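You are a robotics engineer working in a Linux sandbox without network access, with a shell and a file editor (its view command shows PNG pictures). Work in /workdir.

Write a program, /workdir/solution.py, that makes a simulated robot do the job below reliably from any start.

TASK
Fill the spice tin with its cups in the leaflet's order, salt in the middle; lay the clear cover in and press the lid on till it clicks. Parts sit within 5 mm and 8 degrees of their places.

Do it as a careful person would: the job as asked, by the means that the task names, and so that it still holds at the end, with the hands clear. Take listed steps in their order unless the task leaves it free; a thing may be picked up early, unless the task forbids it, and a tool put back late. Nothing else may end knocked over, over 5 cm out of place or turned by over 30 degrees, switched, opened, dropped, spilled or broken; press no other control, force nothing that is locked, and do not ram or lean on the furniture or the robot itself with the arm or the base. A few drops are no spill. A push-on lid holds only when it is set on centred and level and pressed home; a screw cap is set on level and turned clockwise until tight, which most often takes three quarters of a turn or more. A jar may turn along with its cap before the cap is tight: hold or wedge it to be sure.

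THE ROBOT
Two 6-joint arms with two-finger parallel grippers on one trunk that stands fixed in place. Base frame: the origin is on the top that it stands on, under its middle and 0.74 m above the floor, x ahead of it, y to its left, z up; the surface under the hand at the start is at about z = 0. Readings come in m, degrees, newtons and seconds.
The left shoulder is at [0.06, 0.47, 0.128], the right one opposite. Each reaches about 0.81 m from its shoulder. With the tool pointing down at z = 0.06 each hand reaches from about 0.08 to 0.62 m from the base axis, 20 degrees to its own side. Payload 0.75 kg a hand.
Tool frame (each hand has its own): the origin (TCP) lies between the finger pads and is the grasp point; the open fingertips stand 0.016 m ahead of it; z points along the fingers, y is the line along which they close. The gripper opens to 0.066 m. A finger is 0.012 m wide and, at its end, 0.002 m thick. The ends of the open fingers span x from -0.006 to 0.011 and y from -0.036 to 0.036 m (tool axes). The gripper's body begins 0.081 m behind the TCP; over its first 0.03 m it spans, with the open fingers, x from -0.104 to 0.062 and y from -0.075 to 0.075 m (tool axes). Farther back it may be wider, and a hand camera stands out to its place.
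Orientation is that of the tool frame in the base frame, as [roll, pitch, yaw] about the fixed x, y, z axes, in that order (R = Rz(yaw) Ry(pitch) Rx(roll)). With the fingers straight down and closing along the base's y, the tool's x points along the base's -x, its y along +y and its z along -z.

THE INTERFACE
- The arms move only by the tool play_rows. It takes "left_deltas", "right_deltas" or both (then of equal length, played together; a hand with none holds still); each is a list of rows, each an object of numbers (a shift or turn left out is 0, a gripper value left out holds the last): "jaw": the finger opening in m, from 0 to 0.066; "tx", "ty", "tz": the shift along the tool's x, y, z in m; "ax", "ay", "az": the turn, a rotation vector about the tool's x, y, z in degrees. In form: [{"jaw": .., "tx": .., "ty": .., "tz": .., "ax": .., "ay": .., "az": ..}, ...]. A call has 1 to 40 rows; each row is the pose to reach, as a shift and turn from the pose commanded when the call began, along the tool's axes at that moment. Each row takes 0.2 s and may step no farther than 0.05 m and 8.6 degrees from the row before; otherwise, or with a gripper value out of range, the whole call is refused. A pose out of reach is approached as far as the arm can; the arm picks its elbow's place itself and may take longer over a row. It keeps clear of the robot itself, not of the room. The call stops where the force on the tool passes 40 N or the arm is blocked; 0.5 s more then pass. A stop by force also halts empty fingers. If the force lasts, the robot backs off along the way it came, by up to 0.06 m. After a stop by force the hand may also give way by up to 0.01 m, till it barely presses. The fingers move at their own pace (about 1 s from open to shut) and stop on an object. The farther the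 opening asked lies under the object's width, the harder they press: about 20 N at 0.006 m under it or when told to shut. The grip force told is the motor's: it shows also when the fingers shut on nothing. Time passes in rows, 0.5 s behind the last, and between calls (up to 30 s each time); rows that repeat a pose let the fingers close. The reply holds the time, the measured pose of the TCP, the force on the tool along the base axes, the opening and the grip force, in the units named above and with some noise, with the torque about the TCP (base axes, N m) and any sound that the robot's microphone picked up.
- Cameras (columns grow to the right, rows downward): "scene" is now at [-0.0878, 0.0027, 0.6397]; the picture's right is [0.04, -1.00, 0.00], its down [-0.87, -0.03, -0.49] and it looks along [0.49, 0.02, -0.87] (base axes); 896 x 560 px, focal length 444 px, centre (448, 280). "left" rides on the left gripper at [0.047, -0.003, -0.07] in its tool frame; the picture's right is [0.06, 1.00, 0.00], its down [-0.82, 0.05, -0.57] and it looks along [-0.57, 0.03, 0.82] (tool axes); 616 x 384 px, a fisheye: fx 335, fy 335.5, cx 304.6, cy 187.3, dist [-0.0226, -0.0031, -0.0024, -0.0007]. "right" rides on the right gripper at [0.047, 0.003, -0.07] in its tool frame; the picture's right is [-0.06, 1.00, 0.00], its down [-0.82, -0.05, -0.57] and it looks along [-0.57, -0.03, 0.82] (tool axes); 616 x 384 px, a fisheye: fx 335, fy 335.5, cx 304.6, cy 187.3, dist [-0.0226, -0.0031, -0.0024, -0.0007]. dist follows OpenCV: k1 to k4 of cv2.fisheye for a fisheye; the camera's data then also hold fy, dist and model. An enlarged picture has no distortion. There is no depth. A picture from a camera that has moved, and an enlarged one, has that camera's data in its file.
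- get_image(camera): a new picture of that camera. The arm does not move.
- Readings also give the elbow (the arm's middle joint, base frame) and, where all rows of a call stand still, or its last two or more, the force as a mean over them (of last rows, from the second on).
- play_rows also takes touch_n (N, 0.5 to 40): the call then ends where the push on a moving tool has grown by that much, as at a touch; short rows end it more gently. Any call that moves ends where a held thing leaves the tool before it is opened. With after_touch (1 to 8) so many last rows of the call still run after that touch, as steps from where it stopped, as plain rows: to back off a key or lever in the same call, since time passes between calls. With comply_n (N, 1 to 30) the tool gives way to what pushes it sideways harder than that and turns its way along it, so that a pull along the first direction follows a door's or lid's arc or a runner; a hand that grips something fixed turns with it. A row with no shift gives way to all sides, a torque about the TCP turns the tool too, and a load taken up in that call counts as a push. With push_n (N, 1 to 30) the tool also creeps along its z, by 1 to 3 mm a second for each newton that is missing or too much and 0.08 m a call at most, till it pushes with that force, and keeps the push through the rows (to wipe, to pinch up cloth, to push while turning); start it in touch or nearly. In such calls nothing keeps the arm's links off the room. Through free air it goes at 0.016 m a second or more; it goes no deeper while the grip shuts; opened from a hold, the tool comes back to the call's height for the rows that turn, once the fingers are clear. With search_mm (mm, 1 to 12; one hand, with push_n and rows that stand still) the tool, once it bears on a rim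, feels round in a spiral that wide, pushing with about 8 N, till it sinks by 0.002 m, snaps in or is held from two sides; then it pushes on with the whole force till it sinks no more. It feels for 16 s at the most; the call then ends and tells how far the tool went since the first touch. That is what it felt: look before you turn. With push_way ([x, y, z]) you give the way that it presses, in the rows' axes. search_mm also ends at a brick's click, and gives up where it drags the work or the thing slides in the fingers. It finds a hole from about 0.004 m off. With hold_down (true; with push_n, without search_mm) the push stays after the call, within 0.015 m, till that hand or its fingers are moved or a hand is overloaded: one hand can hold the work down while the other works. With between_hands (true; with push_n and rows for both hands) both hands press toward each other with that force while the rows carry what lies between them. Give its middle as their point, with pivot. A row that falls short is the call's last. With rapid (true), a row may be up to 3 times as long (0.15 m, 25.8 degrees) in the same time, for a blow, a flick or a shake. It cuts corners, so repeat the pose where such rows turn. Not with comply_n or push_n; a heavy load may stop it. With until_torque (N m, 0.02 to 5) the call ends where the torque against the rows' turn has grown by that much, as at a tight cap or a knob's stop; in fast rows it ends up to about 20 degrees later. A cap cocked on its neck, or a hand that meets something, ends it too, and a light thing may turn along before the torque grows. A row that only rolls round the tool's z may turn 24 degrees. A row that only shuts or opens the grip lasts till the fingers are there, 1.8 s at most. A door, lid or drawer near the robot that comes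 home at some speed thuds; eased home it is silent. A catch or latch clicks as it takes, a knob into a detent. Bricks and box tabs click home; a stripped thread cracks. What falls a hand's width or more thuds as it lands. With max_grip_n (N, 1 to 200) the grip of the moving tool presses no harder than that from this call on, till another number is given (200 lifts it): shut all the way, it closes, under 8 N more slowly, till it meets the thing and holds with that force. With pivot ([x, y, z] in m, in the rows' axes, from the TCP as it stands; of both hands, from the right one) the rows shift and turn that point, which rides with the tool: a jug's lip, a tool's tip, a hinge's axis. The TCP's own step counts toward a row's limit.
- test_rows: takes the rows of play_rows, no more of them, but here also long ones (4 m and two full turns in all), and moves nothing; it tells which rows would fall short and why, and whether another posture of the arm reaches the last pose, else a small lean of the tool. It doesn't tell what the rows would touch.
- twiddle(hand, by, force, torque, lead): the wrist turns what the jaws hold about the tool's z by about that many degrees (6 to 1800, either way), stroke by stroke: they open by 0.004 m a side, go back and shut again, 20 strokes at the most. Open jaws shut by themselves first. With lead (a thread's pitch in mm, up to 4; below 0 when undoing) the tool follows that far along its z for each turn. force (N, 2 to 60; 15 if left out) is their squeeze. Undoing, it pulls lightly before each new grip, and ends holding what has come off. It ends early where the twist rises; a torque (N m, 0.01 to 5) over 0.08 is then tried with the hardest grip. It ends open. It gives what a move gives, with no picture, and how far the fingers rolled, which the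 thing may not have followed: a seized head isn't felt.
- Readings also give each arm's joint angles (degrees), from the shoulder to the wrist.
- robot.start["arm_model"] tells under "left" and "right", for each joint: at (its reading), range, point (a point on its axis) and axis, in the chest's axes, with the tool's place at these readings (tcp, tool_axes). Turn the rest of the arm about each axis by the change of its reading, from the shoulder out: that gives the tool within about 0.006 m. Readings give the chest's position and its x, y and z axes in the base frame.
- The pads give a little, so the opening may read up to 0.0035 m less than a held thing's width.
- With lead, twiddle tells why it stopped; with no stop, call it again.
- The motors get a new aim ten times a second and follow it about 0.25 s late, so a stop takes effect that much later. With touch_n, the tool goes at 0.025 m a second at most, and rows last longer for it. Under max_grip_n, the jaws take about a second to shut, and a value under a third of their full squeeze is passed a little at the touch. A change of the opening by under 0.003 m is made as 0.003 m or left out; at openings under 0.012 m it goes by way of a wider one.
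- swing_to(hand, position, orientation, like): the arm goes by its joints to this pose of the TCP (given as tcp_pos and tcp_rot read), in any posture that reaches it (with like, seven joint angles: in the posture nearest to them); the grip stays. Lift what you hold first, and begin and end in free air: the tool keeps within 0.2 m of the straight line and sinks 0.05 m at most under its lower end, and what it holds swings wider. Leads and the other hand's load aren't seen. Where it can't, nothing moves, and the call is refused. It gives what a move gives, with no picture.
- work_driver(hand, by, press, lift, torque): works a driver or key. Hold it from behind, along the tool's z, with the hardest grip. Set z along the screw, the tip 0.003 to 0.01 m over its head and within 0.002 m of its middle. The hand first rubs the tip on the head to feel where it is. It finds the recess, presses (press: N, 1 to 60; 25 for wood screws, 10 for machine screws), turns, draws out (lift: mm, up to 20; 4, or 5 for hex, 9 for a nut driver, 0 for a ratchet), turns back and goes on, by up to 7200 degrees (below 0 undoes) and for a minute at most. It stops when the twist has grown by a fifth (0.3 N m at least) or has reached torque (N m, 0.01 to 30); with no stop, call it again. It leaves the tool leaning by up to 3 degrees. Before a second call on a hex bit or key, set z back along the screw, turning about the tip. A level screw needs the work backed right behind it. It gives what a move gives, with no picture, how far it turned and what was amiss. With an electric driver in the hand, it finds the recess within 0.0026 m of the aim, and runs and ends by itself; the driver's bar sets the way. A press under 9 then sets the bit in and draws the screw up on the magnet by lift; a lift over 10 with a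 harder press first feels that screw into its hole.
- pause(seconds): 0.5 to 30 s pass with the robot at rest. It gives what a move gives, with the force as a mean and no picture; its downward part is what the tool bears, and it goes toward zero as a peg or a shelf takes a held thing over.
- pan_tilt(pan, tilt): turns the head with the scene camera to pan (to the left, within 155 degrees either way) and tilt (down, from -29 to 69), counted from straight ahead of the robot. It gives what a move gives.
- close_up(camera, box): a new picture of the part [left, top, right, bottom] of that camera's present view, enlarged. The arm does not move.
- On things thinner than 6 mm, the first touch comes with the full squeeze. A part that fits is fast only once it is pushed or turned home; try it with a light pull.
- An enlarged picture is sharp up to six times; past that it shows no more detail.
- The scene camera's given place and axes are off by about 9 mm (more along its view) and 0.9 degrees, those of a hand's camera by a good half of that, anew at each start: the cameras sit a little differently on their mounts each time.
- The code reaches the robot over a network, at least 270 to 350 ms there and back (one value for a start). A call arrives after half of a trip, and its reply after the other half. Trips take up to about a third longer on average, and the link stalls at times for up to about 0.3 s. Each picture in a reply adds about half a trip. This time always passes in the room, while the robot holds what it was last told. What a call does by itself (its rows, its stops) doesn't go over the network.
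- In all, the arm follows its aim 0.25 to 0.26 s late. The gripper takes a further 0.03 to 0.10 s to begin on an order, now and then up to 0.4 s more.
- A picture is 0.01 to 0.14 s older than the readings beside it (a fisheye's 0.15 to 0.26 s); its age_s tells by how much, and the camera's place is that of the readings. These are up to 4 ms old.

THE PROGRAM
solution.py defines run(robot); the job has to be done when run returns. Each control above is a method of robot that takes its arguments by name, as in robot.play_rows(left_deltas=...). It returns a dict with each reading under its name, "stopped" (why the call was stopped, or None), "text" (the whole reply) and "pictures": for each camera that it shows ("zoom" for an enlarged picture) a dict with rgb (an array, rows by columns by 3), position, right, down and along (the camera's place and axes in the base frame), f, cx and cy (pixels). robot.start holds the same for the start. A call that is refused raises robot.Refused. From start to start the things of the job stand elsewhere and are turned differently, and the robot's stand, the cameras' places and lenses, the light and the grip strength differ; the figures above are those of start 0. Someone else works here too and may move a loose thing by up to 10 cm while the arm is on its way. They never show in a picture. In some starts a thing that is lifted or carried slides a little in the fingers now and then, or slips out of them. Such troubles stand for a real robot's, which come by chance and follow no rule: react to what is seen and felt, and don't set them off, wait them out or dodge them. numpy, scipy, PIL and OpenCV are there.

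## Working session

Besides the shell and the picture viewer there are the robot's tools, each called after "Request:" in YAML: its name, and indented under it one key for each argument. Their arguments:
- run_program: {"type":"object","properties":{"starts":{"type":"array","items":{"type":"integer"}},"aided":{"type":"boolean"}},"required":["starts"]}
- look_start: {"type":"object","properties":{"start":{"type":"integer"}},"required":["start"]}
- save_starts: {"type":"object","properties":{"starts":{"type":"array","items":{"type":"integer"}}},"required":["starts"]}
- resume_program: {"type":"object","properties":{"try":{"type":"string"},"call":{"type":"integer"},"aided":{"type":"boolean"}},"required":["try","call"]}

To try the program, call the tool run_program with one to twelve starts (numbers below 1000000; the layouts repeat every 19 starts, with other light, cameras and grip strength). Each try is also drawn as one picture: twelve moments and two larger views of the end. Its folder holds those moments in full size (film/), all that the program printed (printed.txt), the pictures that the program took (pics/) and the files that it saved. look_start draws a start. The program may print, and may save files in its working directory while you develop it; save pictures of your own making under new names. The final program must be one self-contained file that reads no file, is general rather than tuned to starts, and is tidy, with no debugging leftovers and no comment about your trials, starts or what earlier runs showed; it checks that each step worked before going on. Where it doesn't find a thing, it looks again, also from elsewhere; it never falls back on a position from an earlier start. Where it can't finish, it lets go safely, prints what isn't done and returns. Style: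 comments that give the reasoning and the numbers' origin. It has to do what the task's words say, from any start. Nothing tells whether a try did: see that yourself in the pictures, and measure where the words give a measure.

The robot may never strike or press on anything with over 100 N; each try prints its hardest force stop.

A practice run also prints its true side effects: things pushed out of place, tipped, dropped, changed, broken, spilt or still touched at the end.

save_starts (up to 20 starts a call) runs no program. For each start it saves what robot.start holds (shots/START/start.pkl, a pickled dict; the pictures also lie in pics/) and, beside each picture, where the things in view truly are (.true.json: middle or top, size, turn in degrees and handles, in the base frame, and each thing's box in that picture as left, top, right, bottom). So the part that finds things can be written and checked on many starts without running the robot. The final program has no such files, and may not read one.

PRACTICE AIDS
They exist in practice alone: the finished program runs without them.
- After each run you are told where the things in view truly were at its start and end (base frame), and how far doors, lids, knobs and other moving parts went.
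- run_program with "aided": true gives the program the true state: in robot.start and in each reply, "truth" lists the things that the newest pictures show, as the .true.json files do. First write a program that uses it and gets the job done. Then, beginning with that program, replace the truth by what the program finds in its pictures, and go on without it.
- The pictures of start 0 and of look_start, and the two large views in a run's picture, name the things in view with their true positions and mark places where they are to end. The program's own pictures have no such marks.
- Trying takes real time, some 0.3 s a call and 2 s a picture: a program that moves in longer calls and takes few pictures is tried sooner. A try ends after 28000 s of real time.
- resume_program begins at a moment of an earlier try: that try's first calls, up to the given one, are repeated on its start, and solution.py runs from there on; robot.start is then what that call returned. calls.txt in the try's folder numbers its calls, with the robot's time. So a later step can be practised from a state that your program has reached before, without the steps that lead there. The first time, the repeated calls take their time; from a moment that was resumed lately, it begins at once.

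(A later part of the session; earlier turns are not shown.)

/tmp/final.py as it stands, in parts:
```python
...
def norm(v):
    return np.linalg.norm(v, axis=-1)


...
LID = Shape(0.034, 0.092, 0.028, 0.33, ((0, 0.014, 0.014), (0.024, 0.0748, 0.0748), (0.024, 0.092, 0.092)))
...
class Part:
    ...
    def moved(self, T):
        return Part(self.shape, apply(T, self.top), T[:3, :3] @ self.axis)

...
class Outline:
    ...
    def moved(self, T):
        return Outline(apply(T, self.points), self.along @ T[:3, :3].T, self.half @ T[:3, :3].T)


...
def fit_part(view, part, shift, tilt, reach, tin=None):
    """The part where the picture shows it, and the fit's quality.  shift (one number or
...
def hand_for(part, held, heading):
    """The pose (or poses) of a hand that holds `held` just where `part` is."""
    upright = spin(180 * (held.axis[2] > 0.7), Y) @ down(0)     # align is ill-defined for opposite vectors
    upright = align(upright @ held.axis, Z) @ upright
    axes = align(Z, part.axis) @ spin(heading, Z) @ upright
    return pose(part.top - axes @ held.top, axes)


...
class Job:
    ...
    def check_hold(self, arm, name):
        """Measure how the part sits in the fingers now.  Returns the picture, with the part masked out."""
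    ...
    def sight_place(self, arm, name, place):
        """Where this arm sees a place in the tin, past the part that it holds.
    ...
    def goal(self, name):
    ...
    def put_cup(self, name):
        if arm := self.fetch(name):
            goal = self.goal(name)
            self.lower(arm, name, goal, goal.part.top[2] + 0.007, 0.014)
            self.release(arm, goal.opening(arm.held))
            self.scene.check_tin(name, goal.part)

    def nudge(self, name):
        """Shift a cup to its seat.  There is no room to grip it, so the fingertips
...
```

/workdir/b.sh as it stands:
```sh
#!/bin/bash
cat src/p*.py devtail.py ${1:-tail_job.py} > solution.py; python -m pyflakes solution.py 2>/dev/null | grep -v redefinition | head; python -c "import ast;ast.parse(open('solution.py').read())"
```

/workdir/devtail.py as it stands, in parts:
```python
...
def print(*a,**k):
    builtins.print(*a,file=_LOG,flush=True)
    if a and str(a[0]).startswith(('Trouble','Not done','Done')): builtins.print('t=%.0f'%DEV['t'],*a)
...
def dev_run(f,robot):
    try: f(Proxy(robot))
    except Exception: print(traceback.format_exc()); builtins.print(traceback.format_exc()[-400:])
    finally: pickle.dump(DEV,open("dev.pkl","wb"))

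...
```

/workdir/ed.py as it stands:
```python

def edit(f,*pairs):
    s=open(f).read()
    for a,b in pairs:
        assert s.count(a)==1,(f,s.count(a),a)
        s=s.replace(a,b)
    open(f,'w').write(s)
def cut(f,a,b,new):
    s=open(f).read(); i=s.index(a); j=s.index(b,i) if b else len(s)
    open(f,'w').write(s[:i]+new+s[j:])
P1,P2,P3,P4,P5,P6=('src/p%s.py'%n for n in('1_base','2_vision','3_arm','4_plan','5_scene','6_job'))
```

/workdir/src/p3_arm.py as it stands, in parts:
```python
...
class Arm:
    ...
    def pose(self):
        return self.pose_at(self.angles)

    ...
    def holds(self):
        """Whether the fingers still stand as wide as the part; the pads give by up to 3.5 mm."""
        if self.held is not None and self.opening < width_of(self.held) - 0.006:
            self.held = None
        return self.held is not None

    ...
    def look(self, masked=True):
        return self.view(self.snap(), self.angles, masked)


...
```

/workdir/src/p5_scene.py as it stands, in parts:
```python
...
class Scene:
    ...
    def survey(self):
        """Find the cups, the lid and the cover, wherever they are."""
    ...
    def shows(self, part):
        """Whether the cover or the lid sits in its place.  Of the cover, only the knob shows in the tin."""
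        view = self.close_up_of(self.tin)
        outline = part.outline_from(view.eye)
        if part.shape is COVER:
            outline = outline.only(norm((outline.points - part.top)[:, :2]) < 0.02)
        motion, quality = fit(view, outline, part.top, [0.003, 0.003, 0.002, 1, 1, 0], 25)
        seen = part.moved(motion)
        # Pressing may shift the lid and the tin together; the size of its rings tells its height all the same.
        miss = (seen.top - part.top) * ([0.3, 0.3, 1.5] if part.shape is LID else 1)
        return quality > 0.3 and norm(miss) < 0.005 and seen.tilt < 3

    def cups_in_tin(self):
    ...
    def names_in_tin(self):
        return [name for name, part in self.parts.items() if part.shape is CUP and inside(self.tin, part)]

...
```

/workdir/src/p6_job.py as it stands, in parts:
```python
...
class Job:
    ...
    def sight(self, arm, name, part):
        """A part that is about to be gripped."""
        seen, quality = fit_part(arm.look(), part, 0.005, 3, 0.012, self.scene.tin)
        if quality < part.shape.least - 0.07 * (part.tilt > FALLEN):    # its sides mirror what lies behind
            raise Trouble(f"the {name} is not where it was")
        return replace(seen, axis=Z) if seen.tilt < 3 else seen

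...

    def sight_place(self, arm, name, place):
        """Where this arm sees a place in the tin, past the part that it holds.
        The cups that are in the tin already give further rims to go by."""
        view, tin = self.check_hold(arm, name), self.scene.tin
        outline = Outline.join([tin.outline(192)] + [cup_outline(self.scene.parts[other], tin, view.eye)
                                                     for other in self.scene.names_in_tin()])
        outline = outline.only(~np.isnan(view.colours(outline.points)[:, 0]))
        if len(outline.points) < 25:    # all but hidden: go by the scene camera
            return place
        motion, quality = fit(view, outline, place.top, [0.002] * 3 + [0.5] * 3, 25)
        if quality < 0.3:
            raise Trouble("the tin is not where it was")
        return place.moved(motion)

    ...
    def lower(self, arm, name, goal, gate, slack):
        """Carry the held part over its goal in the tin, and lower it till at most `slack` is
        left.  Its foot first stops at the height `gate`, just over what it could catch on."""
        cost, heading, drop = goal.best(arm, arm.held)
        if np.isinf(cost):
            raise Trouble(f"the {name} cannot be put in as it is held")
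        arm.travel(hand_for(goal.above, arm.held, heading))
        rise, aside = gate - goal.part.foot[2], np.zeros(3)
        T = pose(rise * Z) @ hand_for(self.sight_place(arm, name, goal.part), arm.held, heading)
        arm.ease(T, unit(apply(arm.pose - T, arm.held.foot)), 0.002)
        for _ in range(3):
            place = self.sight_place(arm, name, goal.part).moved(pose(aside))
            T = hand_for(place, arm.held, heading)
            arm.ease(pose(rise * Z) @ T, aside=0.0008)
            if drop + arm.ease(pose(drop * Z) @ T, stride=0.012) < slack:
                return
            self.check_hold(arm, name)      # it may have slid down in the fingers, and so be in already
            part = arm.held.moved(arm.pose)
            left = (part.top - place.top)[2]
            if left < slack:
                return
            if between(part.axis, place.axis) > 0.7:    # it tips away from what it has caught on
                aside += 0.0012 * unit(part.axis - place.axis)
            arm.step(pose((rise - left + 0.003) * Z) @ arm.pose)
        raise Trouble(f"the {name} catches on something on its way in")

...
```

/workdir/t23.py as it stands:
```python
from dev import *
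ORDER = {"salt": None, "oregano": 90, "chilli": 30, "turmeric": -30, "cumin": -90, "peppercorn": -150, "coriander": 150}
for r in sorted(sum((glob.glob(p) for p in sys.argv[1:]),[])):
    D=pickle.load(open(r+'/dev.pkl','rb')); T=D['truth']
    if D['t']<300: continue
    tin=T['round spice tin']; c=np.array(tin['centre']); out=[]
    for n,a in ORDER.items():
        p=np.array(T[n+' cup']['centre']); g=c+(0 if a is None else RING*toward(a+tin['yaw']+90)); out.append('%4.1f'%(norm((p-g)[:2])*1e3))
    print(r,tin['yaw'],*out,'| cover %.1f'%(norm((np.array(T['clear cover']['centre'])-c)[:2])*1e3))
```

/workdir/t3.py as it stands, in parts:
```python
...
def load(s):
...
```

```bash
cd /workdir && python - <<'E'
from ed import *
edit(P5,
('''        # Pressing may shift the lid and the tin together; the size of its rings tells its height all the same.
        miss = (seen.top - part.top) * ([0.3, 0.3, 1.5] if part.shape is LID else 1)
        return quality > 0.3 and norm(miss) < 0.005 and seen.tilt < 3
''','''        miss = seen.top - part.top
        # Pressing may shift the tin along with the lid; the size of its rings tells the lid's height all the same.
        there = abs(miss[2]) < 0.003 if part.shape is LID else norm(miss) < 0.005
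        return there and quality > 0.3 and seen.tilt < 3
'''))
edit(P6,
('''        """A part that is about to be gripped."""
        seen, quality = fit_part(arm.look(), part, 0.005, 3, 0.012, self.scene.tin)
''','''        """A part that is about to be gripped.  Of a cup that stands in the tin little
        but the rim shows, which alone tells its height poorly; so the tin is gone by."""
        if name in self.scene.names_in_tin() and self.scene.parts[name].tilt == 0:
            return replace(self.sight_place(arm.look(), self.scene.parts[name]), axis=Z)
        seen, quality = fit_part(arm.look(), part, 0.005, 3, 0.012, self.scene.tin)
'''),
('''    def sight_place(self, arm, name, place):
        """Where this arm sees a place in the tin, past the part that it holds.
        The cups that are in the tin already give further rims to go by."""
        view, tin = self.check_hold(arm, name), self.scene.tin
''','''    def sight_place(self, view, place):
        """Where a hand's camera sees a place in the tin.  The cups in the tin give further rims to go by."""
        tin = self.scene.tin
'''),
('''        T = pose(rise * Z) @ hand_for(self.sight_place(arm, name, goal.part), arm.held, heading)
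''','''        place = self.sight_place(self.check_hold(arm, name), goal.part)
        T = pose(rise * Z) @ hand_for(place, arm.held, heading)
'''),
('''            place = self.sight_place(arm, name, goal.part).moved(pose(aside))
''','''            place = self.sight_place(self.check_hold(arm, name), goal.part).moved(pose(aside))
'''))
E
grep -n "sight_place" src/*.py devtail.py tail_drop.py; awk 'length>120' src/*.py
# stress harness: nudge more often, and re-pick one cup from the tin
cat > tail_nudge.py <<'E'
_fill=Job.fill
def _f(s):
    names=s.scene.names_in_tin()
    todo=[n for n in names if n not in s.__dict__.setdefault('did',set()) and n in FORCE]
    if todo:
        n=todo[0]; s.did.add(n)
        if n==REPICK: print('FORCED repick',n); s.put_cup(n); s.scene.survey()
        else: print('FORCED nudge',n); s.nudge(n)
    else: _fill(s)
Job.fill=_f
FORCE=('salt','turmeric','cumin','peppercorn','coriander'); REPICK='cumin'
_run=run
def run(robot): dev_run(_run,robot)
E
./b.sh tail_nudge.py
```

```text
src/p6_job.py:23:            return replace(self.sight_place(arm.look(), self.scene.parts[name]), axis=Z)
src/p6_job.py:53:    def sight_place(self, view, place):
src/p6_job.py:168:        place = self.sight_place(self.check_hold(arm, name), goal.part)
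src/p6_job.py:172:            place = self.sight_place(self.check_hold(arm, name), goal.part).moved(pose(aside))
```

Request:
run_program:
  starts: [124,127,110,115,116,120]
  aided: true

```text
start 124: the program ran to its end; ended at 725 s after 417 calls; force stops 0; side effects: none; picture: runs/045_start124/film.png
truly, at the start (base frame, m): round spice tin middle [0.315, -0.027, 0.043], turned 81.0 degrees; salt cup middle [0.264, -0.316, 0.031], turned -102.0 degrees; turmeric cup middle [0.274, 0.264, 0.031], turned -17.0 degrees; chilli cup middle [0.477, -0.055, 0.031], turned -90.0 degrees; oregano cup middle [0.179, -0.226, 0.019], turned 129.0 degrees; coriander cup middle [0.477, 0.033, 0.031], turned -90.0 degrees; peppercorn cup middle [0.186, 0.177, 0.025], turned 94.0 degrees; cumin cup middle [0.477, -0.143, 0.031], turned -90.0 degrees; clear cover middle [0.413, 0.177, 0.021], turned -90.0 degrees; spice tin lid middle [0.413, -0.287, 0.029], turned -90.0 degrees; dark wooden board middle [0.365, -0.055, 0.006], turned -90.0 degrees; spice tin leaflet middle [0.625, -0.055, 0.133], turned -90.0 degrees; red napkin middle [0.356, 0.435, 0.021], its own corners [[0.315, 0.456, 0.001], [0.341, 0.335, 0.003], [0.331, 0.495, 0.03], [0.366, 0.523, 0.001]], 20% lying open
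truly, at the end (base frame, m): round spice tin middle [0.317, -0.026, 0.043], turned 81.0 degrees; salt cup middle [0.317, -0.024, 0.035], turned -81.0 degrees; turmeric cup middle [0.369, -0.052, 0.035], turned 1.0 degrees; chilli cup middle [0.369, 0.004, 0.035], turned -128.0 degrees; oregano cup middle [0.315, 0.034, 0.035], turned -166.0 degrees; coriander cup middle [0.267, 0.004, 0.035], turned 105.0 degrees; peppercorn cup middle [0.267, -0.054, 0.035], turned 90.0 degrees; cumin cup middle [0.318, -0.083, 0.035], turned -157.0 degrees; clear cover middle [0.317, -0.025, 0.063], turned -120.0 degrees; spice tin lid middle [0.317, -0.026, 0.084], turned 60.0 degrees; red napkin middle [0.356, 0.435, 0.021], its own corners [[0.315, 0.456, 0.001], [0.341, 0.335, 0.003], [0.331, 0.495, 0.03], [0.366, 0.523, 0.001]], 20% lying open; red tape gun middle [0.159, 0.716, 0.029], turned 10.0 degrees
t=725 Done: the cups, the cover and the lid are in their places.

start 127: the program ran to its end; ended at 756 s after 432 calls; force stops 0; side effects: none; picture: runs/045_start127/film.png
truly, at the start (base frame, m): round spice tin middle [0.27, -0.005, 0.043], turned -90.0 degrees; salt cup middle [0.187, -0.337, 0.031], turned -106.0 degrees; turmeric cup middle [0.201, 0.346, 0.028], turned -89.0 degrees; chilli cup middle [0.427, -0.005, 0.031], turned -90.0 degrees; oregano cup middle [0.145, -0.209, 0.027], turned 122.0 degrees; coriander cup middle [0.427, 0.083, 0.031], turned -90.0 degrees; peppercorn cup middle [0.189, 0.195, 0.031], turned -46.0 degrees; cumin cup middle [0.427, -0.093, 0.031], turned -90.0 degrees; clear cover middle [0.363, 0.227, 0.021], turned -90.0 degrees; spice tin lid middle [0.363, -0.237, 0.029], turned -90.0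 degrees; dark wooden board middle [0.315, -0.005, 0.006], turned -90.0 degrees; spice tin leaflet middle [0.575, -0.005, 0.133], turned -90.0 degrees; red napkin middle [0.306, 0.485, 0.021], its own corners [[0.265, 0.505, 0.001], [0.291, 0.385, 0.003], [0.281, 0.545, 0.03], [0.316, 0.573, 0.001]], 20% lying open
truly, at the end (base frame, m): round spice tin middle [0.27, -0.006, 0.043], turned -90.0 degrees; salt cup middle [0.27, -0.005, 0.035], turned -26.0 degrees; turmeric cup middle [0.321, -0.034, 0.035], turned 131.0 degrees; chilli cup middle [0.322, 0.023, 0.035], turned -150.0 degrees; oregano cup middle [0.268, 0.054, 0.035], turned 59.0 degrees; coriander cup middle [0.221, 0.022, 0.035], turned 12.0 degrees; peppercorn cup middle [0.221, -0.034, 0.035], turned -116.0 degrees; cumin cup middle [0.27, -0.065, 0.035], turned 48.0 degrees; clear cover middle [0.271, -0.006, 0.063], turned -90.0 degrees; spice tin lid middle [0.27, -0.006, 0.084], turned 50.0 degrees; red napkin middle [0.306, 0.485, 0.021], its own corners [[0.265, 0.505, 0.001], [0.291, 0.385, 0.003], [0.281, 0.545, 0.03], [0.316, 0.573, 0.001]], 20% lying open; red tape gun middle [0.109, 0.766, 0.029], turned 10.0 degrees
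t=373 Trouble: the cumin is not where it was
t=756 Done: the cups, the cover and the lid are in their places.

start 110: the program ran to its end; ended at 975 s after 556 calls; force stops 0; side effects: none; picture: runs/045_start110/film.png
truly, at the start (base frame, m): round spice tin middle [0.316, -0.06, 0.043], turned -91.0 degrees; salt cup middle [0.21, -0.385, 0.031], turned -7.0 degrees; turmeric cup middle [0.193, 0.265, 0.027], turned -90.0 degrees; chilli cup middle [0.473, -0.061, 0.031], turned -91.0 degrees; oregano cup middle [0.245, -0.215, 0.031], turned -145.0 degrees; coriander cup middle [0.462, 0.025, 0.031], turned 171.0 degrees; peppercorn cup middle [0.228, 0.111, 0.031], turned 24.0 degrees; cumin cup middle [0.472, -0.149, 0.031], turned -91.0 degrees; clear cover middle [0.411, 0.171, 0.021], turned -91.0 degrees; spice tin lid middle [0.406, -0.293, 0.029], turned -91.0 degrees; dark wooden board middle [0.361, -0.06, 0.006], turned -91.0 degrees; spice tin leaflet middle [0.631, -0.068, 0.133], turned -91.0 degrees; red napkin middle [0.356, 0.435, 0.021], its own corners [[0.315, 0.456, 0.001], [0.341, 0.335, 0.003], [0.331, 0.495, 0.03], [0.366, 0.523, 0.001]], 20% lying open
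truly, at the end (base frame, m): round spice tin middle [0.315, -0.058, 0.043], turned -91.0 degrees; salt cup middle [0.316, -0.058, 0.035], turned 87.0 degrees; turmeric cup middle [0.365, -0.088, 0.035], turned 20.0 degrees; chilli cup middle [0.368, -0.029, 0.035], turned -120.0 degrees; oregano cup middle [0.316, 0.002, 0.035], turned -74.0 degrees; coriander cup middle [0.265, -0.029, 0.035], turned -167.0 degrees; peppercorn cup middle [0.266, -0.086, 0.035], turned 131.0 degrees; cumin cup middle [0.314, -0.118, 0.035], turned -174.0 degrees; clear cover middle [0.315, -0.058, 0.063], turned -151.0 degrees; spice tin lid middle [0.315, -0.058, 0.084], turned -116.0 degrees; red napkin middle [0.356, 0.435, 0.021], its own corners [[0.315, 0.456, 0.001], [0.341, 0.335, 0.003], [0.331, 0.495, 0.03], [0.366, 0.523, 0.001]], 20% lying open; red tape gun middle [0.159, 0.716, 0.029], turned 10.0 degrees
t=237 Trouble: the right arm was stopped in row 6 (right hand): the held thing left the tool; the commanded pose is now the measured one
t=426 Trouble: the right arm was stopped in row 5 (right hand): the held thing left the tool; the commanded pose is now the measured one
t=587 Trouble: the peppercorn has slipped out of the fingers
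t=863 Trouble: the right arm was stopped in row 4 (right hand): the held thing left the tool; the commanded pose is now the measured one
t=907 Trouble: the right arm was stopped in row 5 (right hand): the held thing left the tool; the commanded pose is now the measured one
t=974 Done: the cups, the cover and the lid are in their places.

start 115: the program ran to its end; ended at 909 s after 505 calls; force stops 0; side effects: none; picture: runs/045_start115/film.png
truly, at the start (base frame, m): round spice tin middle [0.22, -0.005, 0.043], turned -90.0 degrees; salt cup middle [0.061, -0.161, 0.019], turned 135.0 degrees; turmeric cup middle [0.135, 0.282, 0.031], turned 87.0 degrees; chilli cup middle [0.377, -0.005, 0.031], turned -90.0 degrees; oregano cup middle [0.095, -0.303, 0.027], turned -176.0 degrees; coriander cup middle [0.377, 0.083, 0.031], turned -90.0 degrees; peppercorn cup middle [0.064, 0.153, 0.019], turned 12.0 degrees; cumin cup middle [0.377, -0.093, 0.031], turned -90.0 degrees; clear cover middle [0.313, 0.227, 0.021], turned -90.0 degrees; spice tin lid middle [0.277, -0.298, 0.029], turned -92.0 degrees; dark wooden board middle [0.265, -0.005, 0.006], turned -90.0 degrees; spice tin leaflet middle [0.525, -0.005, 0.133], turned -90.0 degrees; red napkin middle [0.256, 0.485, 0.021], its own corners [[0.215, 0.505, 0.001], [0.241, 0.385, 0.003], [0.231, 0.545, 0.03], [0.266, 0.573, 0.001]], 20% lying open
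truly, at the end (base frame, m): round spice tin middle [0.22, -0.002, 0.043], turned -90.0 degrees; salt cup middle [0.221, -0.001, 0.035], turned 80.0 degrees; turmeric cup middle [0.272, -0.03, 0.035], turned 157.0 degrees; chilli cup middle [0.272, 0.028, 0.035], turned -26.0 degrees; oregano cup middle [0.219, 0.058, 0.035], turned 80.0 degrees; coriander cup middle [0.171, 0.027, 0.035], turned 120.0 degrees; peppercorn cup middle [0.171, -0.03, 0.035], turned -4.0 degrees; cumin cup middle [0.219, -0.06, 0.035], turned -179.0 degrees; clear cover middle [0.22, -0.003, 0.063], turned 0.0 degrees; spice tin lid middle [0.22, -0.002, 0.084], turned 43.0 degrees; red napkin middle [0.256, 0.485, 0.021], its own corners [[0.215, 0.505, 0.001], [0.241, 0.385, 0.003], [0.231, 0.545, 0.03], [0.266, 0.573, 0.001]], 20% lying open; red tape gun middle [0.059, 0.766, 0.029], turned 10.0 degrees
t=201 Trouble: the right arm was stopped in row 1 (right hand): the held thing left the tool; the commanded pose is now the measured one
t=351 Trouble: the turmeric is not where it was
t=478 Trouble: the right arm was stopped in row 6 (right hand): the held thing left the tool; the commanded pose is now the measured one
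t=908 Done: the cups, the cover and the lid are in their places.

start 116: the program ran to its end; ended at 849 s after 518 calls; force stops 0; side effects: none; picture: runs/045_start116/film.png
truly, at the start (base frame, m): round spice tin middle [0.32, 0.045, 0.043], turned -90.0 degrees; salt cup middle [0.171, -0.2, 0.019], turned 16.0 degrees; turmeric cup middle [0.192, 0.328, 0.026], turned 36.0 degrees; chilli cup middle [0.474, 0.032, 0.031], turned 85.0 degrees; oregano cup middle [0.216, -0.112, 0.031], turned 53.0 degrees; coriander cup middle [0.477, 0.133, 0.031], turned -90.0 degrees; peppercorn cup middle [0.233, 0.22, 0.031], turned -14.0 degrees; cumin cup middle [0.477, -0.043, 0.031], turned -90.0 degrees; clear cover middle [0.413, 0.277, 0.021], turned -90.0 degrees; spice tin lid middle [0.413, -0.187, 0.029], turned -90.0 degrees; dark wooden board middle [0.365, 0.045, 0.006], turned -90.0 degrees; spice tin leaflet middle [0.625, 0.045, 0.133], turned -90.0 degrees; red napkin middle [0.356, 0.535, 0.021], its own corners [[0.315, 0.555, 0.001], [0.341, 0.435, 0.003], [0.331, 0.595, 0.03], [0.366, 0.623, 0.001]], 20% lying open
truly, at the end (base frame, m): round spice tin middle [0.324, 0.053, 0.043], turned -90.0 degrees; salt cup middle [0.324, 0.054, 0.035], turned -50.0 degrees; turmeric cup middle [0.375, 0.025, 0.035], turned 159.0 degrees; chilli cup middle [0.376, 0.082, 0.035], turned -175.0 degrees; oregano cup middle [0.324, 0.111, 0.035], turned 43.0 degrees; coriander cup middle [0.274, 0.083, 0.035], turned 10.0 degrees; peppercorn cup middle [0.273, 0.024, 0.035], turned -79.0 degrees; cumin cup middle [0.323, -0.005, 0.035], turned -125.0 degrees; clear cover middle [0.324, 0.054, 0.063], turned 160.0 degrees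; spice tin lid middle [0.324, 0.053, 0.084], turned -56.0 degrees; red napkin middle [0.356, 0.535, 0.021], its own corners [[0.315, 0.555, 0.001], [0.341, 0.435, 0.003], [0.331, 0.595, 0.03], [0.366, 0.623, 0.001]], 20% lying open
t=767 Trouble: the lid did not click
t=849 Done: the cups, the cover and the lid are in their places.

start 120: the program ran to its end; ended at 828 s after 466 calls; force stops 0; side effects: none; picture: runs/045_start120/film.png
truly, at the start (base frame, m): round spice tin middle [0.32, -0.005, 0.043], turned -90.0 degrees; salt cup middle [0.17, -0.194, 0.019], turned -155.0 degrees; turmeric cup middle [0.242, 0.144, 0.031], turned 168.0 degrees; chilli cup middle [0.477, -0.005, 0.031], turned -90.0 degrees; oregano cup middle [0.194, -0.302, 0.027], turned -36.0 degrees; coriander cup middle [0.458, 0.087, 0.031], turned -180.0 degrees; peppercorn cup middle [0.168, 0.279, 0.019], turned -131.0 degrees; cumin cup middle [0.477, -0.093, 0.031], turned -90.0 degrees; clear cover middle [0.413, 0.227, 0.021], turned -90.0 degrees; spice tin lid middle [0.413, -0.237, 0.029], turned -90.0 degrees; dark wooden board middle [0.365, -0.005, 0.006], turned -90.0 degrees; spice tin leaflet middle [0.63, 0.01, 0.133], turned -90.0 degrees; red napkin middle [0.356, 0.485, 0.021], its own corners [[0.315, 0.505, 0.001], [0.341, 0.385, 0.003], [0.331, 0.545, 0.03], [0.366, 0.573, 0.001]], 20% lying open
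truly, at the end (base frame, m): round spice tin middle [0.321, -0.005, 0.043], turned -90.0 degrees; salt cup middle [0.32, -0.005, 0.035], turned 47.0 degrees; turmeric cup middle [0.37, -0.034, 0.035], turned -132.0 degrees; chilli cup middle [0.372, 0.023, 0.035], turned -159.0 degrees; oregano cup middle [0.32, 0.052, 0.035], turned -130.0 degrees; coriander cup middle [0.271, 0.024, 0.035], turned -105.0 degrees; peppercorn cup middle [0.272, -0.033, 0.035], turned -141.0 degrees; cumin cup middle [0.321, -0.065, 0.035], turned 127.0 degrees; clear cover middle [0.321, -0.005, 0.063], turned -125.0 degrees; spice tin lid middle [0.321, -0.005, 0.084], turned -15.0 degrees; red napkin middle [0.356, 0.485, 0.021], its own corners [[0.315, 0.505, 0.001], [0.341, 0.385, 0.003], [0.331, 0.545, 0.03], [0.366, 0.573, 0.001]], 20% lying open; red tape gun middle [0.159, 0.766, 0.029], turned 10.0 degrees
t=115 Trouble: the right arm was stopped in row 7 (right hand): the held thing left the tool; the commanded pose is now the measured one
t=828 Done: the cups, the cover and the lid are in their places.
```

```bash
cd /workdir && python t23.py 'runs/045*'; grep -h "sight_place<sight" runs/045*/log.txt | sed 's/.*q //; s/shift//; s/turn.*//' | tr -d '[]' | python -c "
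import sys,numpy as np
A=np.array([list(map(float,l.split())) for l in sys.stdin]); np.set_printoptions(precision=2,suppress=True); print(len(A),A.min(0),A.max(0),A.mean(0),A.std(0))"; grep -E "FORCED|TRUE|Trouble" runs/045_start116/log.txt | cut -c1-190; python - <<'E'
import pickle,glob
for r in sorted(glob.glob('runs/045*')):
    D=pickle.load(open(r+'/dev.pkl','rb'))
    k=[i for i,c in enumerate(D['calls']) if 'snap' in c[3].get('text','')][-1]
    print(r[-3:],[[t['centre'] for t in c[3].get('truth') or [] if 'round' in t['name']] for c in D['calls'][k:k+4]])
E
```

```text
runs/045_start110 -91.0  1.0  1.3  1.7  0.4  1.3  2.4  1.3 | cover 0.0
runs/045_start115 -90.0  1.4  1.6  1.3  1.8  1.2  2.3  1.9 | cover 1.0
runs/045_start116 -90.0  1.0  0.7  1.2  1.4  1.2  0.4  1.1 | cover 1.0
runs/045_start120 -90.0  1.0  2.0  1.4  1.9  1.3  2.3  0.9 | cover 0.0
runs/045_start124 81.0  2.0 118.2 118.4 116.2 115.3 115.7 116.7 | cover 1.0
runs/045_start127 -90.0  1.0  2.4  1.2  1.4  0.3  2.3  2.3 | cover 1.0
64 [ 0.41 -0.5  -1.5  -0.1 ] [0.72 2.9  3.   1.8 ] [0.57 0.86 0.34 0.79] [0.07 0.83 1.02 0.44]
   TRUE tin [0.32  0.045 0.043] | salt r0 a0.0 z35 t0
FORCED nudge salt
   TRUE tin [0.32  0.045 0.043] | salt r1 a90.0 z35 t0
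   TRUE tin [0.32  0.046 0.043] | salt r1 a90.0 z35 t0 | oreg r57 a95.0 z35 t0
   TRUE tin [0.32  0.046 0.043] | salt r1 a90.0 z35 t0 | oreg r58 a90.0 z35 t0
   TRUE tin [0.32  0.046 0.043] | salt r1 a90.0 z35 t0 | chil r60 a28.7 z35 t0 | oreg r58 a90.0 z35 t0
   TRUE tin [0.32  0.046 0.043] | salt r1 a90.0 z35 t0 | turm r59 a-31.8 z35 t0 | chil r60 a28.7 z35 t0 | oreg r58 a90.0 z35 t0
FORCED nudge turmeric
   TRUE tin [0.32  0.046 0.043] | salt r1 a90.0 z35 t0 | turm r59 a-28.3 z35 t0 | chil r60 a28.7 z35 t0 | oreg r58 a90.0 z35 t0
   TRUE tin [0.32  0.046 0.043] | salt r1 a90.0 z35 t0 | turm r59 a-28.3 z35 t0 | chil r60 a28.7 z35 t0 | oreg r58 a90.0 z35 t0 | cumi r58 a-90.0 z35 t0
FORCED repick cumin
   TRUE tin [0.32  0.046 0.043] | salt r1 a90.0 z35 t0 | turm r59 a-28.3 z35 t0 | chil r60 a28.7 z35 t0 | oreg r58 a90.0 z35 t0 | cumi r59 a-90.0 z35 t0
   TRUE tin [0.32  0.046 0.043] | salt r1 a90.0 z35 t0 | turm r59 a-28.3 z35 t0 | chil r60 a28.7 z35 t0 | oreg r58 a90.0 z35 t0 | pepp r60 a-150.9 z35 t0 | cumi r59 a-90.0 z35 t0
FORCED nudge peppercorn
   TRUE tin [0.32  0.046 0.043] | salt r1 a90.0 z35 t0 | turm r59 a-28.3 z35 t0 | chil r60 a29.1 z35 t0 | oreg r58 a90.0 z35 t0 | pepp r59 a-149.5 z35 t0 | cumi r59 a-90.0 z35 t0
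   TRUE tin [0.32  0.046 0.043] | salt r1 a90.0 z35 t0 | turm r58 a-28.8 z35 t0 | chil r60 a29.1 z35 t0 | oreg r58 a90.0 z35 t0 | cori r61 a149.2 z35 t0 | pepp r59 a-150.4 z35 t0 | cumi r59 
FORCED nudge coriander
   TRUE tin [0.32  0.046 0.043] | salt r1 a90.0 z35 t0 | turm r58 a-28.8 z35 t0 | chil r60 a29.1 z35 t0 | oreg r58 a90.0 z35 t0 | cori r58 a149.9 z35 t0 | pepp r59 a-150.4 z35 t0 | cumi r59 
Trouble: the lid did not click
110 [[[0.315, -0.058, 0.043]], [[0.315, -0.058, 0.043]], [[0.315, -0.058, 0.043]], [[0.315, -0.058, 0.043]]]
115 [[[0.22, -0.003, 0.043]], [[0.22, -0.002, 0.043]], [[0.22, -0.002, 0.043]], [[0.22, -0.002, 0.043]]]
116 [[[0.324, 0.053, 0.043]], [[0.324, 0.053, 0.043]], [[0.324, 0.053, 0.043]], [[0.324, 0.053, 0.043]]]
120 [[[0.321, -0.005, 0.043]], [[0.321, -0.005, 0.043]], [[0.321, -0.005, 0.043]], [[0.321, -0.005, 0.043]]]
124 [[[0.317, -0.026, 0.043]], [[0.317, -0.026, 0.043]], [[0.317, -0.026, 0.043]], [[0.317, -0.026, 0.043]]]
127 [[[0.271, -0.005, 0.043]], [[0.271, -0.005, 0.043]], [[0.27, -0.006, 0.043]], [[0.27, -0.006, 0.043]]]
```

```bash
cd /workdir && n=$(grep -n "Trouble: the lid did not" runs/045_start116/log.txt | cut -d: -f1); sed -n "$((n-16)),$((n+2))p" runs/045_start116/log.txt | cut -c1-170; python - <<'E'
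import pickle,numpy as np
D=pickle.load(open('runs/045_start116/dev.pkl','rb'))
for n,name,kw,rep in D['calls']:
    if 735<rep.get('t',0)<772:
        if name!='play_rows': print(n,name); continue
        s=[x for x in kw if x.endswith('deltas')][0][:-7]
        tr=[(t['centre'],t.get('tilt')) for t in rep.get('truth') or [] if 'lid' in t['name'] or 'round' in t['name']]
        print(n,s,len(kw[s+'_deltas']),rep[s+'_tcp_pos'],rep[s+'_tcp_rot'],rep[s+'_ft_force'],rep[s+'_moment'],tr)
E
```

```text
   held lid [ 0.9 -0.2  3.7] axis [-14.5  -0.7] op 0.027
   fit 440_right check_hold<_c q 0.57 shift [-0.2 -0.1 -0. ] turn [-0.1 -0.3  0. ]
   held lid [ 1.1 -0.1  3.7] axis [-14.5  -0.4] op 0.027
   fit 440_right sight_place<lower q 0.66 shift [ 0.2 -1.4  0.4] turn [ 0.   0.6 -0.7]
   step[440] z 124.8 err r,t,z [ 0.2  0.8 -0.2] rot [0.1 0.2 0. ] way [-1.  1.  1.] trim [-0.03  0.15  0.26] bend 47
   step[441] z 114.6 err r,t,z [-0.7  0.8 -5.3] rot [ 0.1  0.4 -0.1] way [-1.  1.  1.] trim [-0.06  0.32 -0.01] bend 48
   step[442] z 118.8 err r,t,z [ 0.2  0.  -0.5] rot [ 0.1  0.2 -0.1] way [-1.  1. -1.] trim [-0.05  0.47  0.22] bend 48
   fit 444_right check_hold<_c q 0.57 shift [0. 0. 0.] turn [-0. -0. -0.]
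   held lid [ 1.1 -0.1  3.7] axis [-14.5  -0.4] op 0.027
   fit 444_right sight_place<lower q 0.66 shift [ 0.5 -1.1  2. ] turn [ 0.1  0.5 -0.8]
   step[444] z 116.0 err r,t,z [ 1.6 -0.2  5.2] rot [ 0.1 -0.4 -0.2] way [-0.  1.  1.] trim [0.02 0.44 0.51] bend 49
   step[445] z 111.5 err r,t,z [ 0.3 -0.1  1.9] rot [-0.1 -0.2  0.2] way [-0.  1.  1.] trim [0.03 0.39 0.62] bend 49
   step[446] z 110.3 err r,t,z [ 0.2 -0.1  3.4] rot [-0.1 -0.2  0.3] way [-0.  1.  1.] trim [0.03 0.28 0.82] bend 50
   step[447] z 110.2 err r,t,z [ 0.1 -0.1  3.4] rot [-0.1 -0.6  0.3] way [-0.  1.  1.] trim [ 0.04 -0.02  0.63] bend 50
   step[448] z 110.2 err r,t,z [ 0.  -0.1  3.3] rot [-0.1 -0.3  0.1] way [-0. -1. -1.] trim [ 0.04 -0.18  0.05] bend 50
   step[449] z 110.1 err r,t,z [ 0.2 -0.2  3.2] rot [-0.1 -0.3  0.1] way [-0. -1. -1.] trim [ 0.04 -0.33  0.12] bend 50
Trouble: the lid did not click
   step[468] z 142.5 err r,t,z [-1.6  0.7 -5.2] rot [ 0.1  0.6 -0.2] way [ 0.  1. -1.] trim [-0.04  0.08 -0.38] bend 49
   step[470] z 106.0 err r,t,z [-0.2 -0.4  0. ] rot [0.1 0.4 0.1] way [-1. -1.  1.] trim [0.05 0.12 0.21] bend 87
438 right 14 [0.3134, 0.0531, 0.1408] [177.4, 16.8, -119.6] [-1.8, -5.5, -1.1] [0.08, -0.03, -0.04] [([0.32, 0.046, 0.043], 0), ([0.318, 0.049, 0.116], 1)]
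440 right 2 [0.3147, 0.0518, 0.1276] [176.6, 16.7, -119.7] [2.1, 4.3, -0.7] [-0.08, 0.06, -0.02] [([0.32, 0.046, 0.043], 0), ([0.319, 0.048, 0.102], 1)]
441 right 1 [0.3148, 0.0503, 0.1173] [176.6, 16.5, -119.9] [3.3, 5.4, -1.2] [-0.03, 0.07, 0.01] [([0.32, 0.046, 0.043], 0), ([0.319, 0.046, 0.092], 1)]
442 right 1 [0.3159, 0.0507, 0.1216] [176.6, 16.7, -119.9] [0.2, 0.5, -3.8] [0.08, -0.07, 0.02] [([0.32, 0.046, 0.043], 0), ([0.32, 0.047, 0.096], 1)]
444 right 2 [0.3171, 0.0521, 0.1189] [176.6, 17.4, -120.0] [0.8, 4.3, -1.1] [-0.05, 0.07, -0.07] [([0.32, 0.046, 0.043], 0), ([0.321, 0.048, 0.094], 0)]
445 right 1 [0.3165, 0.051, 0.1143] [176.8, 17.2, -119.6] [0.8, 2.3, 1.1] [0.0, -0.01, -0.07] [([0.32, 0.046, 0.043], 0), ([0.321, 0.048, 0.089], 1)]
446 right 1 [0.3164, 0.0509, 0.1131] [176.8, 17.2, -119.5] [1.3, 1.9, 2.3] [-0.15, 0.0, -0.02] [([0.32, 0.046, 0.043], 0), ([0.321, 0.048, 0.088], 2)]
447 right 1 [0.3164, 0.0508, 0.1131] [176.8, 17.6, -119.5] [2.4, 4.6, 4.5] [-0.2, 0.01, 0.03] [([0.32, 0.046, 0.043], 0), ([0.321, 0.048, 0.088], 2)]
448 right 1 [0.3164, 0.0507, 0.113] [176.8, 17.3, -119.7] [-3.9, -4.6, 1.2] [0.08, -0.15, -0.01] [([0.32, 0.046, 0.043], 0), ([0.321, 0.047, 0.088], 2)]
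449 right 1 [0.3165, 0.0508, 0.1129] [176.8, 17.3, -119.7] [-4.4, -8.7, 5.1] [-0.07, -0.04, 0.02] [([0.32, 0.046, 0.043], 0), ([0.321, 0.048, 0.088], 2)]
450 right 1 [0.3165, 0.051, 0.1131] [176.8, 17.3, -119.6] [1.9, 4.0, 1.7] [-0.07, -0.03, -0.04] [([0.32, 0.046, 0.043], 0), ([0.321, 0.048, 0.088], 2)]
451 right 1 [0.3165, 0.051, 0.113] [176.8, 17.4, -119.6] [-0.5, 1.0, 5.1] [-0.21, 0.08, -0.01] [([0.32, 0.046, 0.043], 0), ([0.321, 0.048, 0.088], 2)]
452 right 1 [0.3166, 0.051, 0.1129] [176.8, 17.7, -119.7] [-0.8, -2.3, 7.9] [-0.2, 0.14, 0.03] [([0.32, 0.046, 0.043], 0), ([0.321, 0.048, 0.088], 2)]
453 right 1 [0.3166, 0.051, 0.1128] [176.8, 18.0, -119.7] [-2.2, -4.9, 10.7] [-0.2, 0.09, 0.05] [([0.32, 0.046, 0.043], 0), ([0.321, 0.048, 0.088], 2)]
454 right 1 [0.3169, 0.0514, 0.1127] [176.8, 18.4, -119.7] [-1.2, -4.2, 13.3] [-0.12, 0.23, 0.05] [([0.32, 0.047, 0.043], 0), ([0.321, 0.048, 0.088], 2)]
455 right 1 [0.3169, 0.0514, 0.1128] [176.8, 19.0, -119.7] [-2.7, -5.1, 13.7] [-0.23, 0.12, 0.0] [([0.32, 0.047, 0.043], 0), ([0.321, 0.049, 0.088], 2)]
456 right 1 [0.3176, 0.0522, 0.1126] [176.8, 19.3, -119.7] [-1.9, -7.0, 12.8] [-0.14, 0.11, 0.01] [([0.321, 0.048, 0.043], 0), ([0.322, 0.049, 0.088], 2)]
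457 right 1 [0.3183, 0.0532, 0.1121] [176.9, 19.8, -119.7] [-2.6, -6.1, 15.7] [-0.16, 0.15, 0.0] [([0.321, 0.049, 0.043], 0), ([0.322, 0.05, 0.088], 2)]
458 right 1 [0.3186, 0.0536, 0.1116] [176.8, 20.3, -119.7] [-5.0, -7.0, 20.1] [-0.12, 0.23, 0.14] [([0.322, 0.049, 0.043], 0), ([0.323, 0.051, 0.088], 2)]
459 right 1 [0.3188, 0.0541, 0.1105] [176.8, 20.6, -119.7] [-3.4, -7.2, 20.7] [-0.18, 0.11, 0.01] [([0.322, 0.049, 0.043], 0), ([0.323, 0.051, 0.088], 2)]
460 right 1 [0.3192, 0.0546, 0.109] [176.8, 20.9, -119.6] [-3.5, -7.4, 21.3] [-0.19, 0.09, 0.02] [([0.322, 0.049, 0.043], 0), ([0.323, 0.051, 0.088], 2)]
461 right 1 [0.3196, 0.0556, 0.1027] [176.9, 21.1, -119.4] [-2.5, -2.2, 21.0] [-0.17, 0.11, 0.01] [([0.322, 0.05, 0.043], 0), ([0.322, 0.05, 0.088], 2)]
462 right 1 [0.3197, 0.0558, 0.1027] [176.9, 21.3, -119.4] [-1.7, -5.7, 24.0] [-0.2, 0.15, 0.06] [([0.322, 0.05, 0.043], 0), ([0.322, 0.051, 0.088], 2)]
463 right 1 [0.3199, 0.056, 0.1026] [176.9, 21.5, -119.4] [-3.6, -7.2, 28.7] [-0.3, 0.16, 0.04] [([0.322, 0.05, 0.043], 0), ([0.323, 0.051, 0.088], 2)]
464 right 1 [0.3201, 0.0565, 0.1027] [176.9, 21.9, -119.5] [-5.1, -10.5, 30.7] [-0.35, 0.24, 0.08] [([0.322, 0.05, 0.043], 0), ([0.323, 0.051, 0.088], 2)]
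465 right 1 [0.3205, 0.0572, 0.1024] [176.9, 22.1, -119.5] [-6.2, -12.8, 35.8] [-0.42, 0.26, 0.05] [([0.322, 0.051, 0.043], 0), ([0.323, 0.052, 0.088], 2)]
466 right 2 [0.3203, 0.0574, 0.1034] [176.9, 22.2, -119.5] [-0.6, -1.5, 0.9] [-0.09, 0.01, 0.04] [([0.322, 0.051, 0.043], 0), ([0.323, 0.052, 0.088], 2)]
467 swing_to
468 right 6 [0.3185, 0.0565, 0.1459] [176.8, 21.6, -119.4] [0.5, 1.6, -2.7] [0.08, -0.02, 0.02] [([0.322, 0.051, 0.043], 0), ([0.322, 0.051, 0.13], 2)]
```

```bash
cd /workdir; ls; wc -l src/p*.py; grep -n "slack" src/p*.py
```

```text
an1.py
an2.py
an3.py
an4.py
an5.py
an6.py
an7.py
an8.py
an9.py
b.sh
cases.pkl
chk.py
colours.pkl
dev.py
devtail.py
devtail_fric.py
e040.txt
ed.py
kin.py
lg.sh
lib0.py
mont.py
old
pics
runs
shots
solution.py
src
start0
t1.py
t10.py
t11.py
t12.py
t13.py
t14.py
t15.py
t16.py
t17.py
t18.py
t19.py
t2.py
t20.py
t21.py
t22.py
t23.py
t24.py
t25.py
t26.py
t27.py
t28.py
t29.py
t3.py
t30.py
t31.py
t32.py
t33.py
t34.py
t35.py
t36.py
t37.py
t38.py
t39.py
t4.py
t40.py
t41.py
t42.py
t43.py
t44.py
t45.py
t46.py
t47.py
t48.py
t5.py
t6.py
t7.py
t8.py
t9.py
tail_base.py
tail_drop.py
tail_head.py
tail_job.py
tail_lay.py
tail_nudge.py
tail_probe.py
tail_resume.py
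tail_survey.py
tf.py
vis0.py
vis1.py
  236 src/p1_base.py
  263 src/p2_vision.py
  415 src/p3_arm.py
  115 src/p4_plan.py
  342 src/p5_scene.py
  411 src/p6_job.py
 1782 total
src/p6_job.py:160:    def lower(self, arm, name, goal, gate, slack):
src/p6_job.py:161:        """Carry the held part over its goal in the tin, and lower it till at most `slack` is
src/p6_job.py:175:            if drop + arm.ease(pose(drop * Z) @ T, stride=0.012) < slack:
src/p6_job.py:180:            if left < slack:
```

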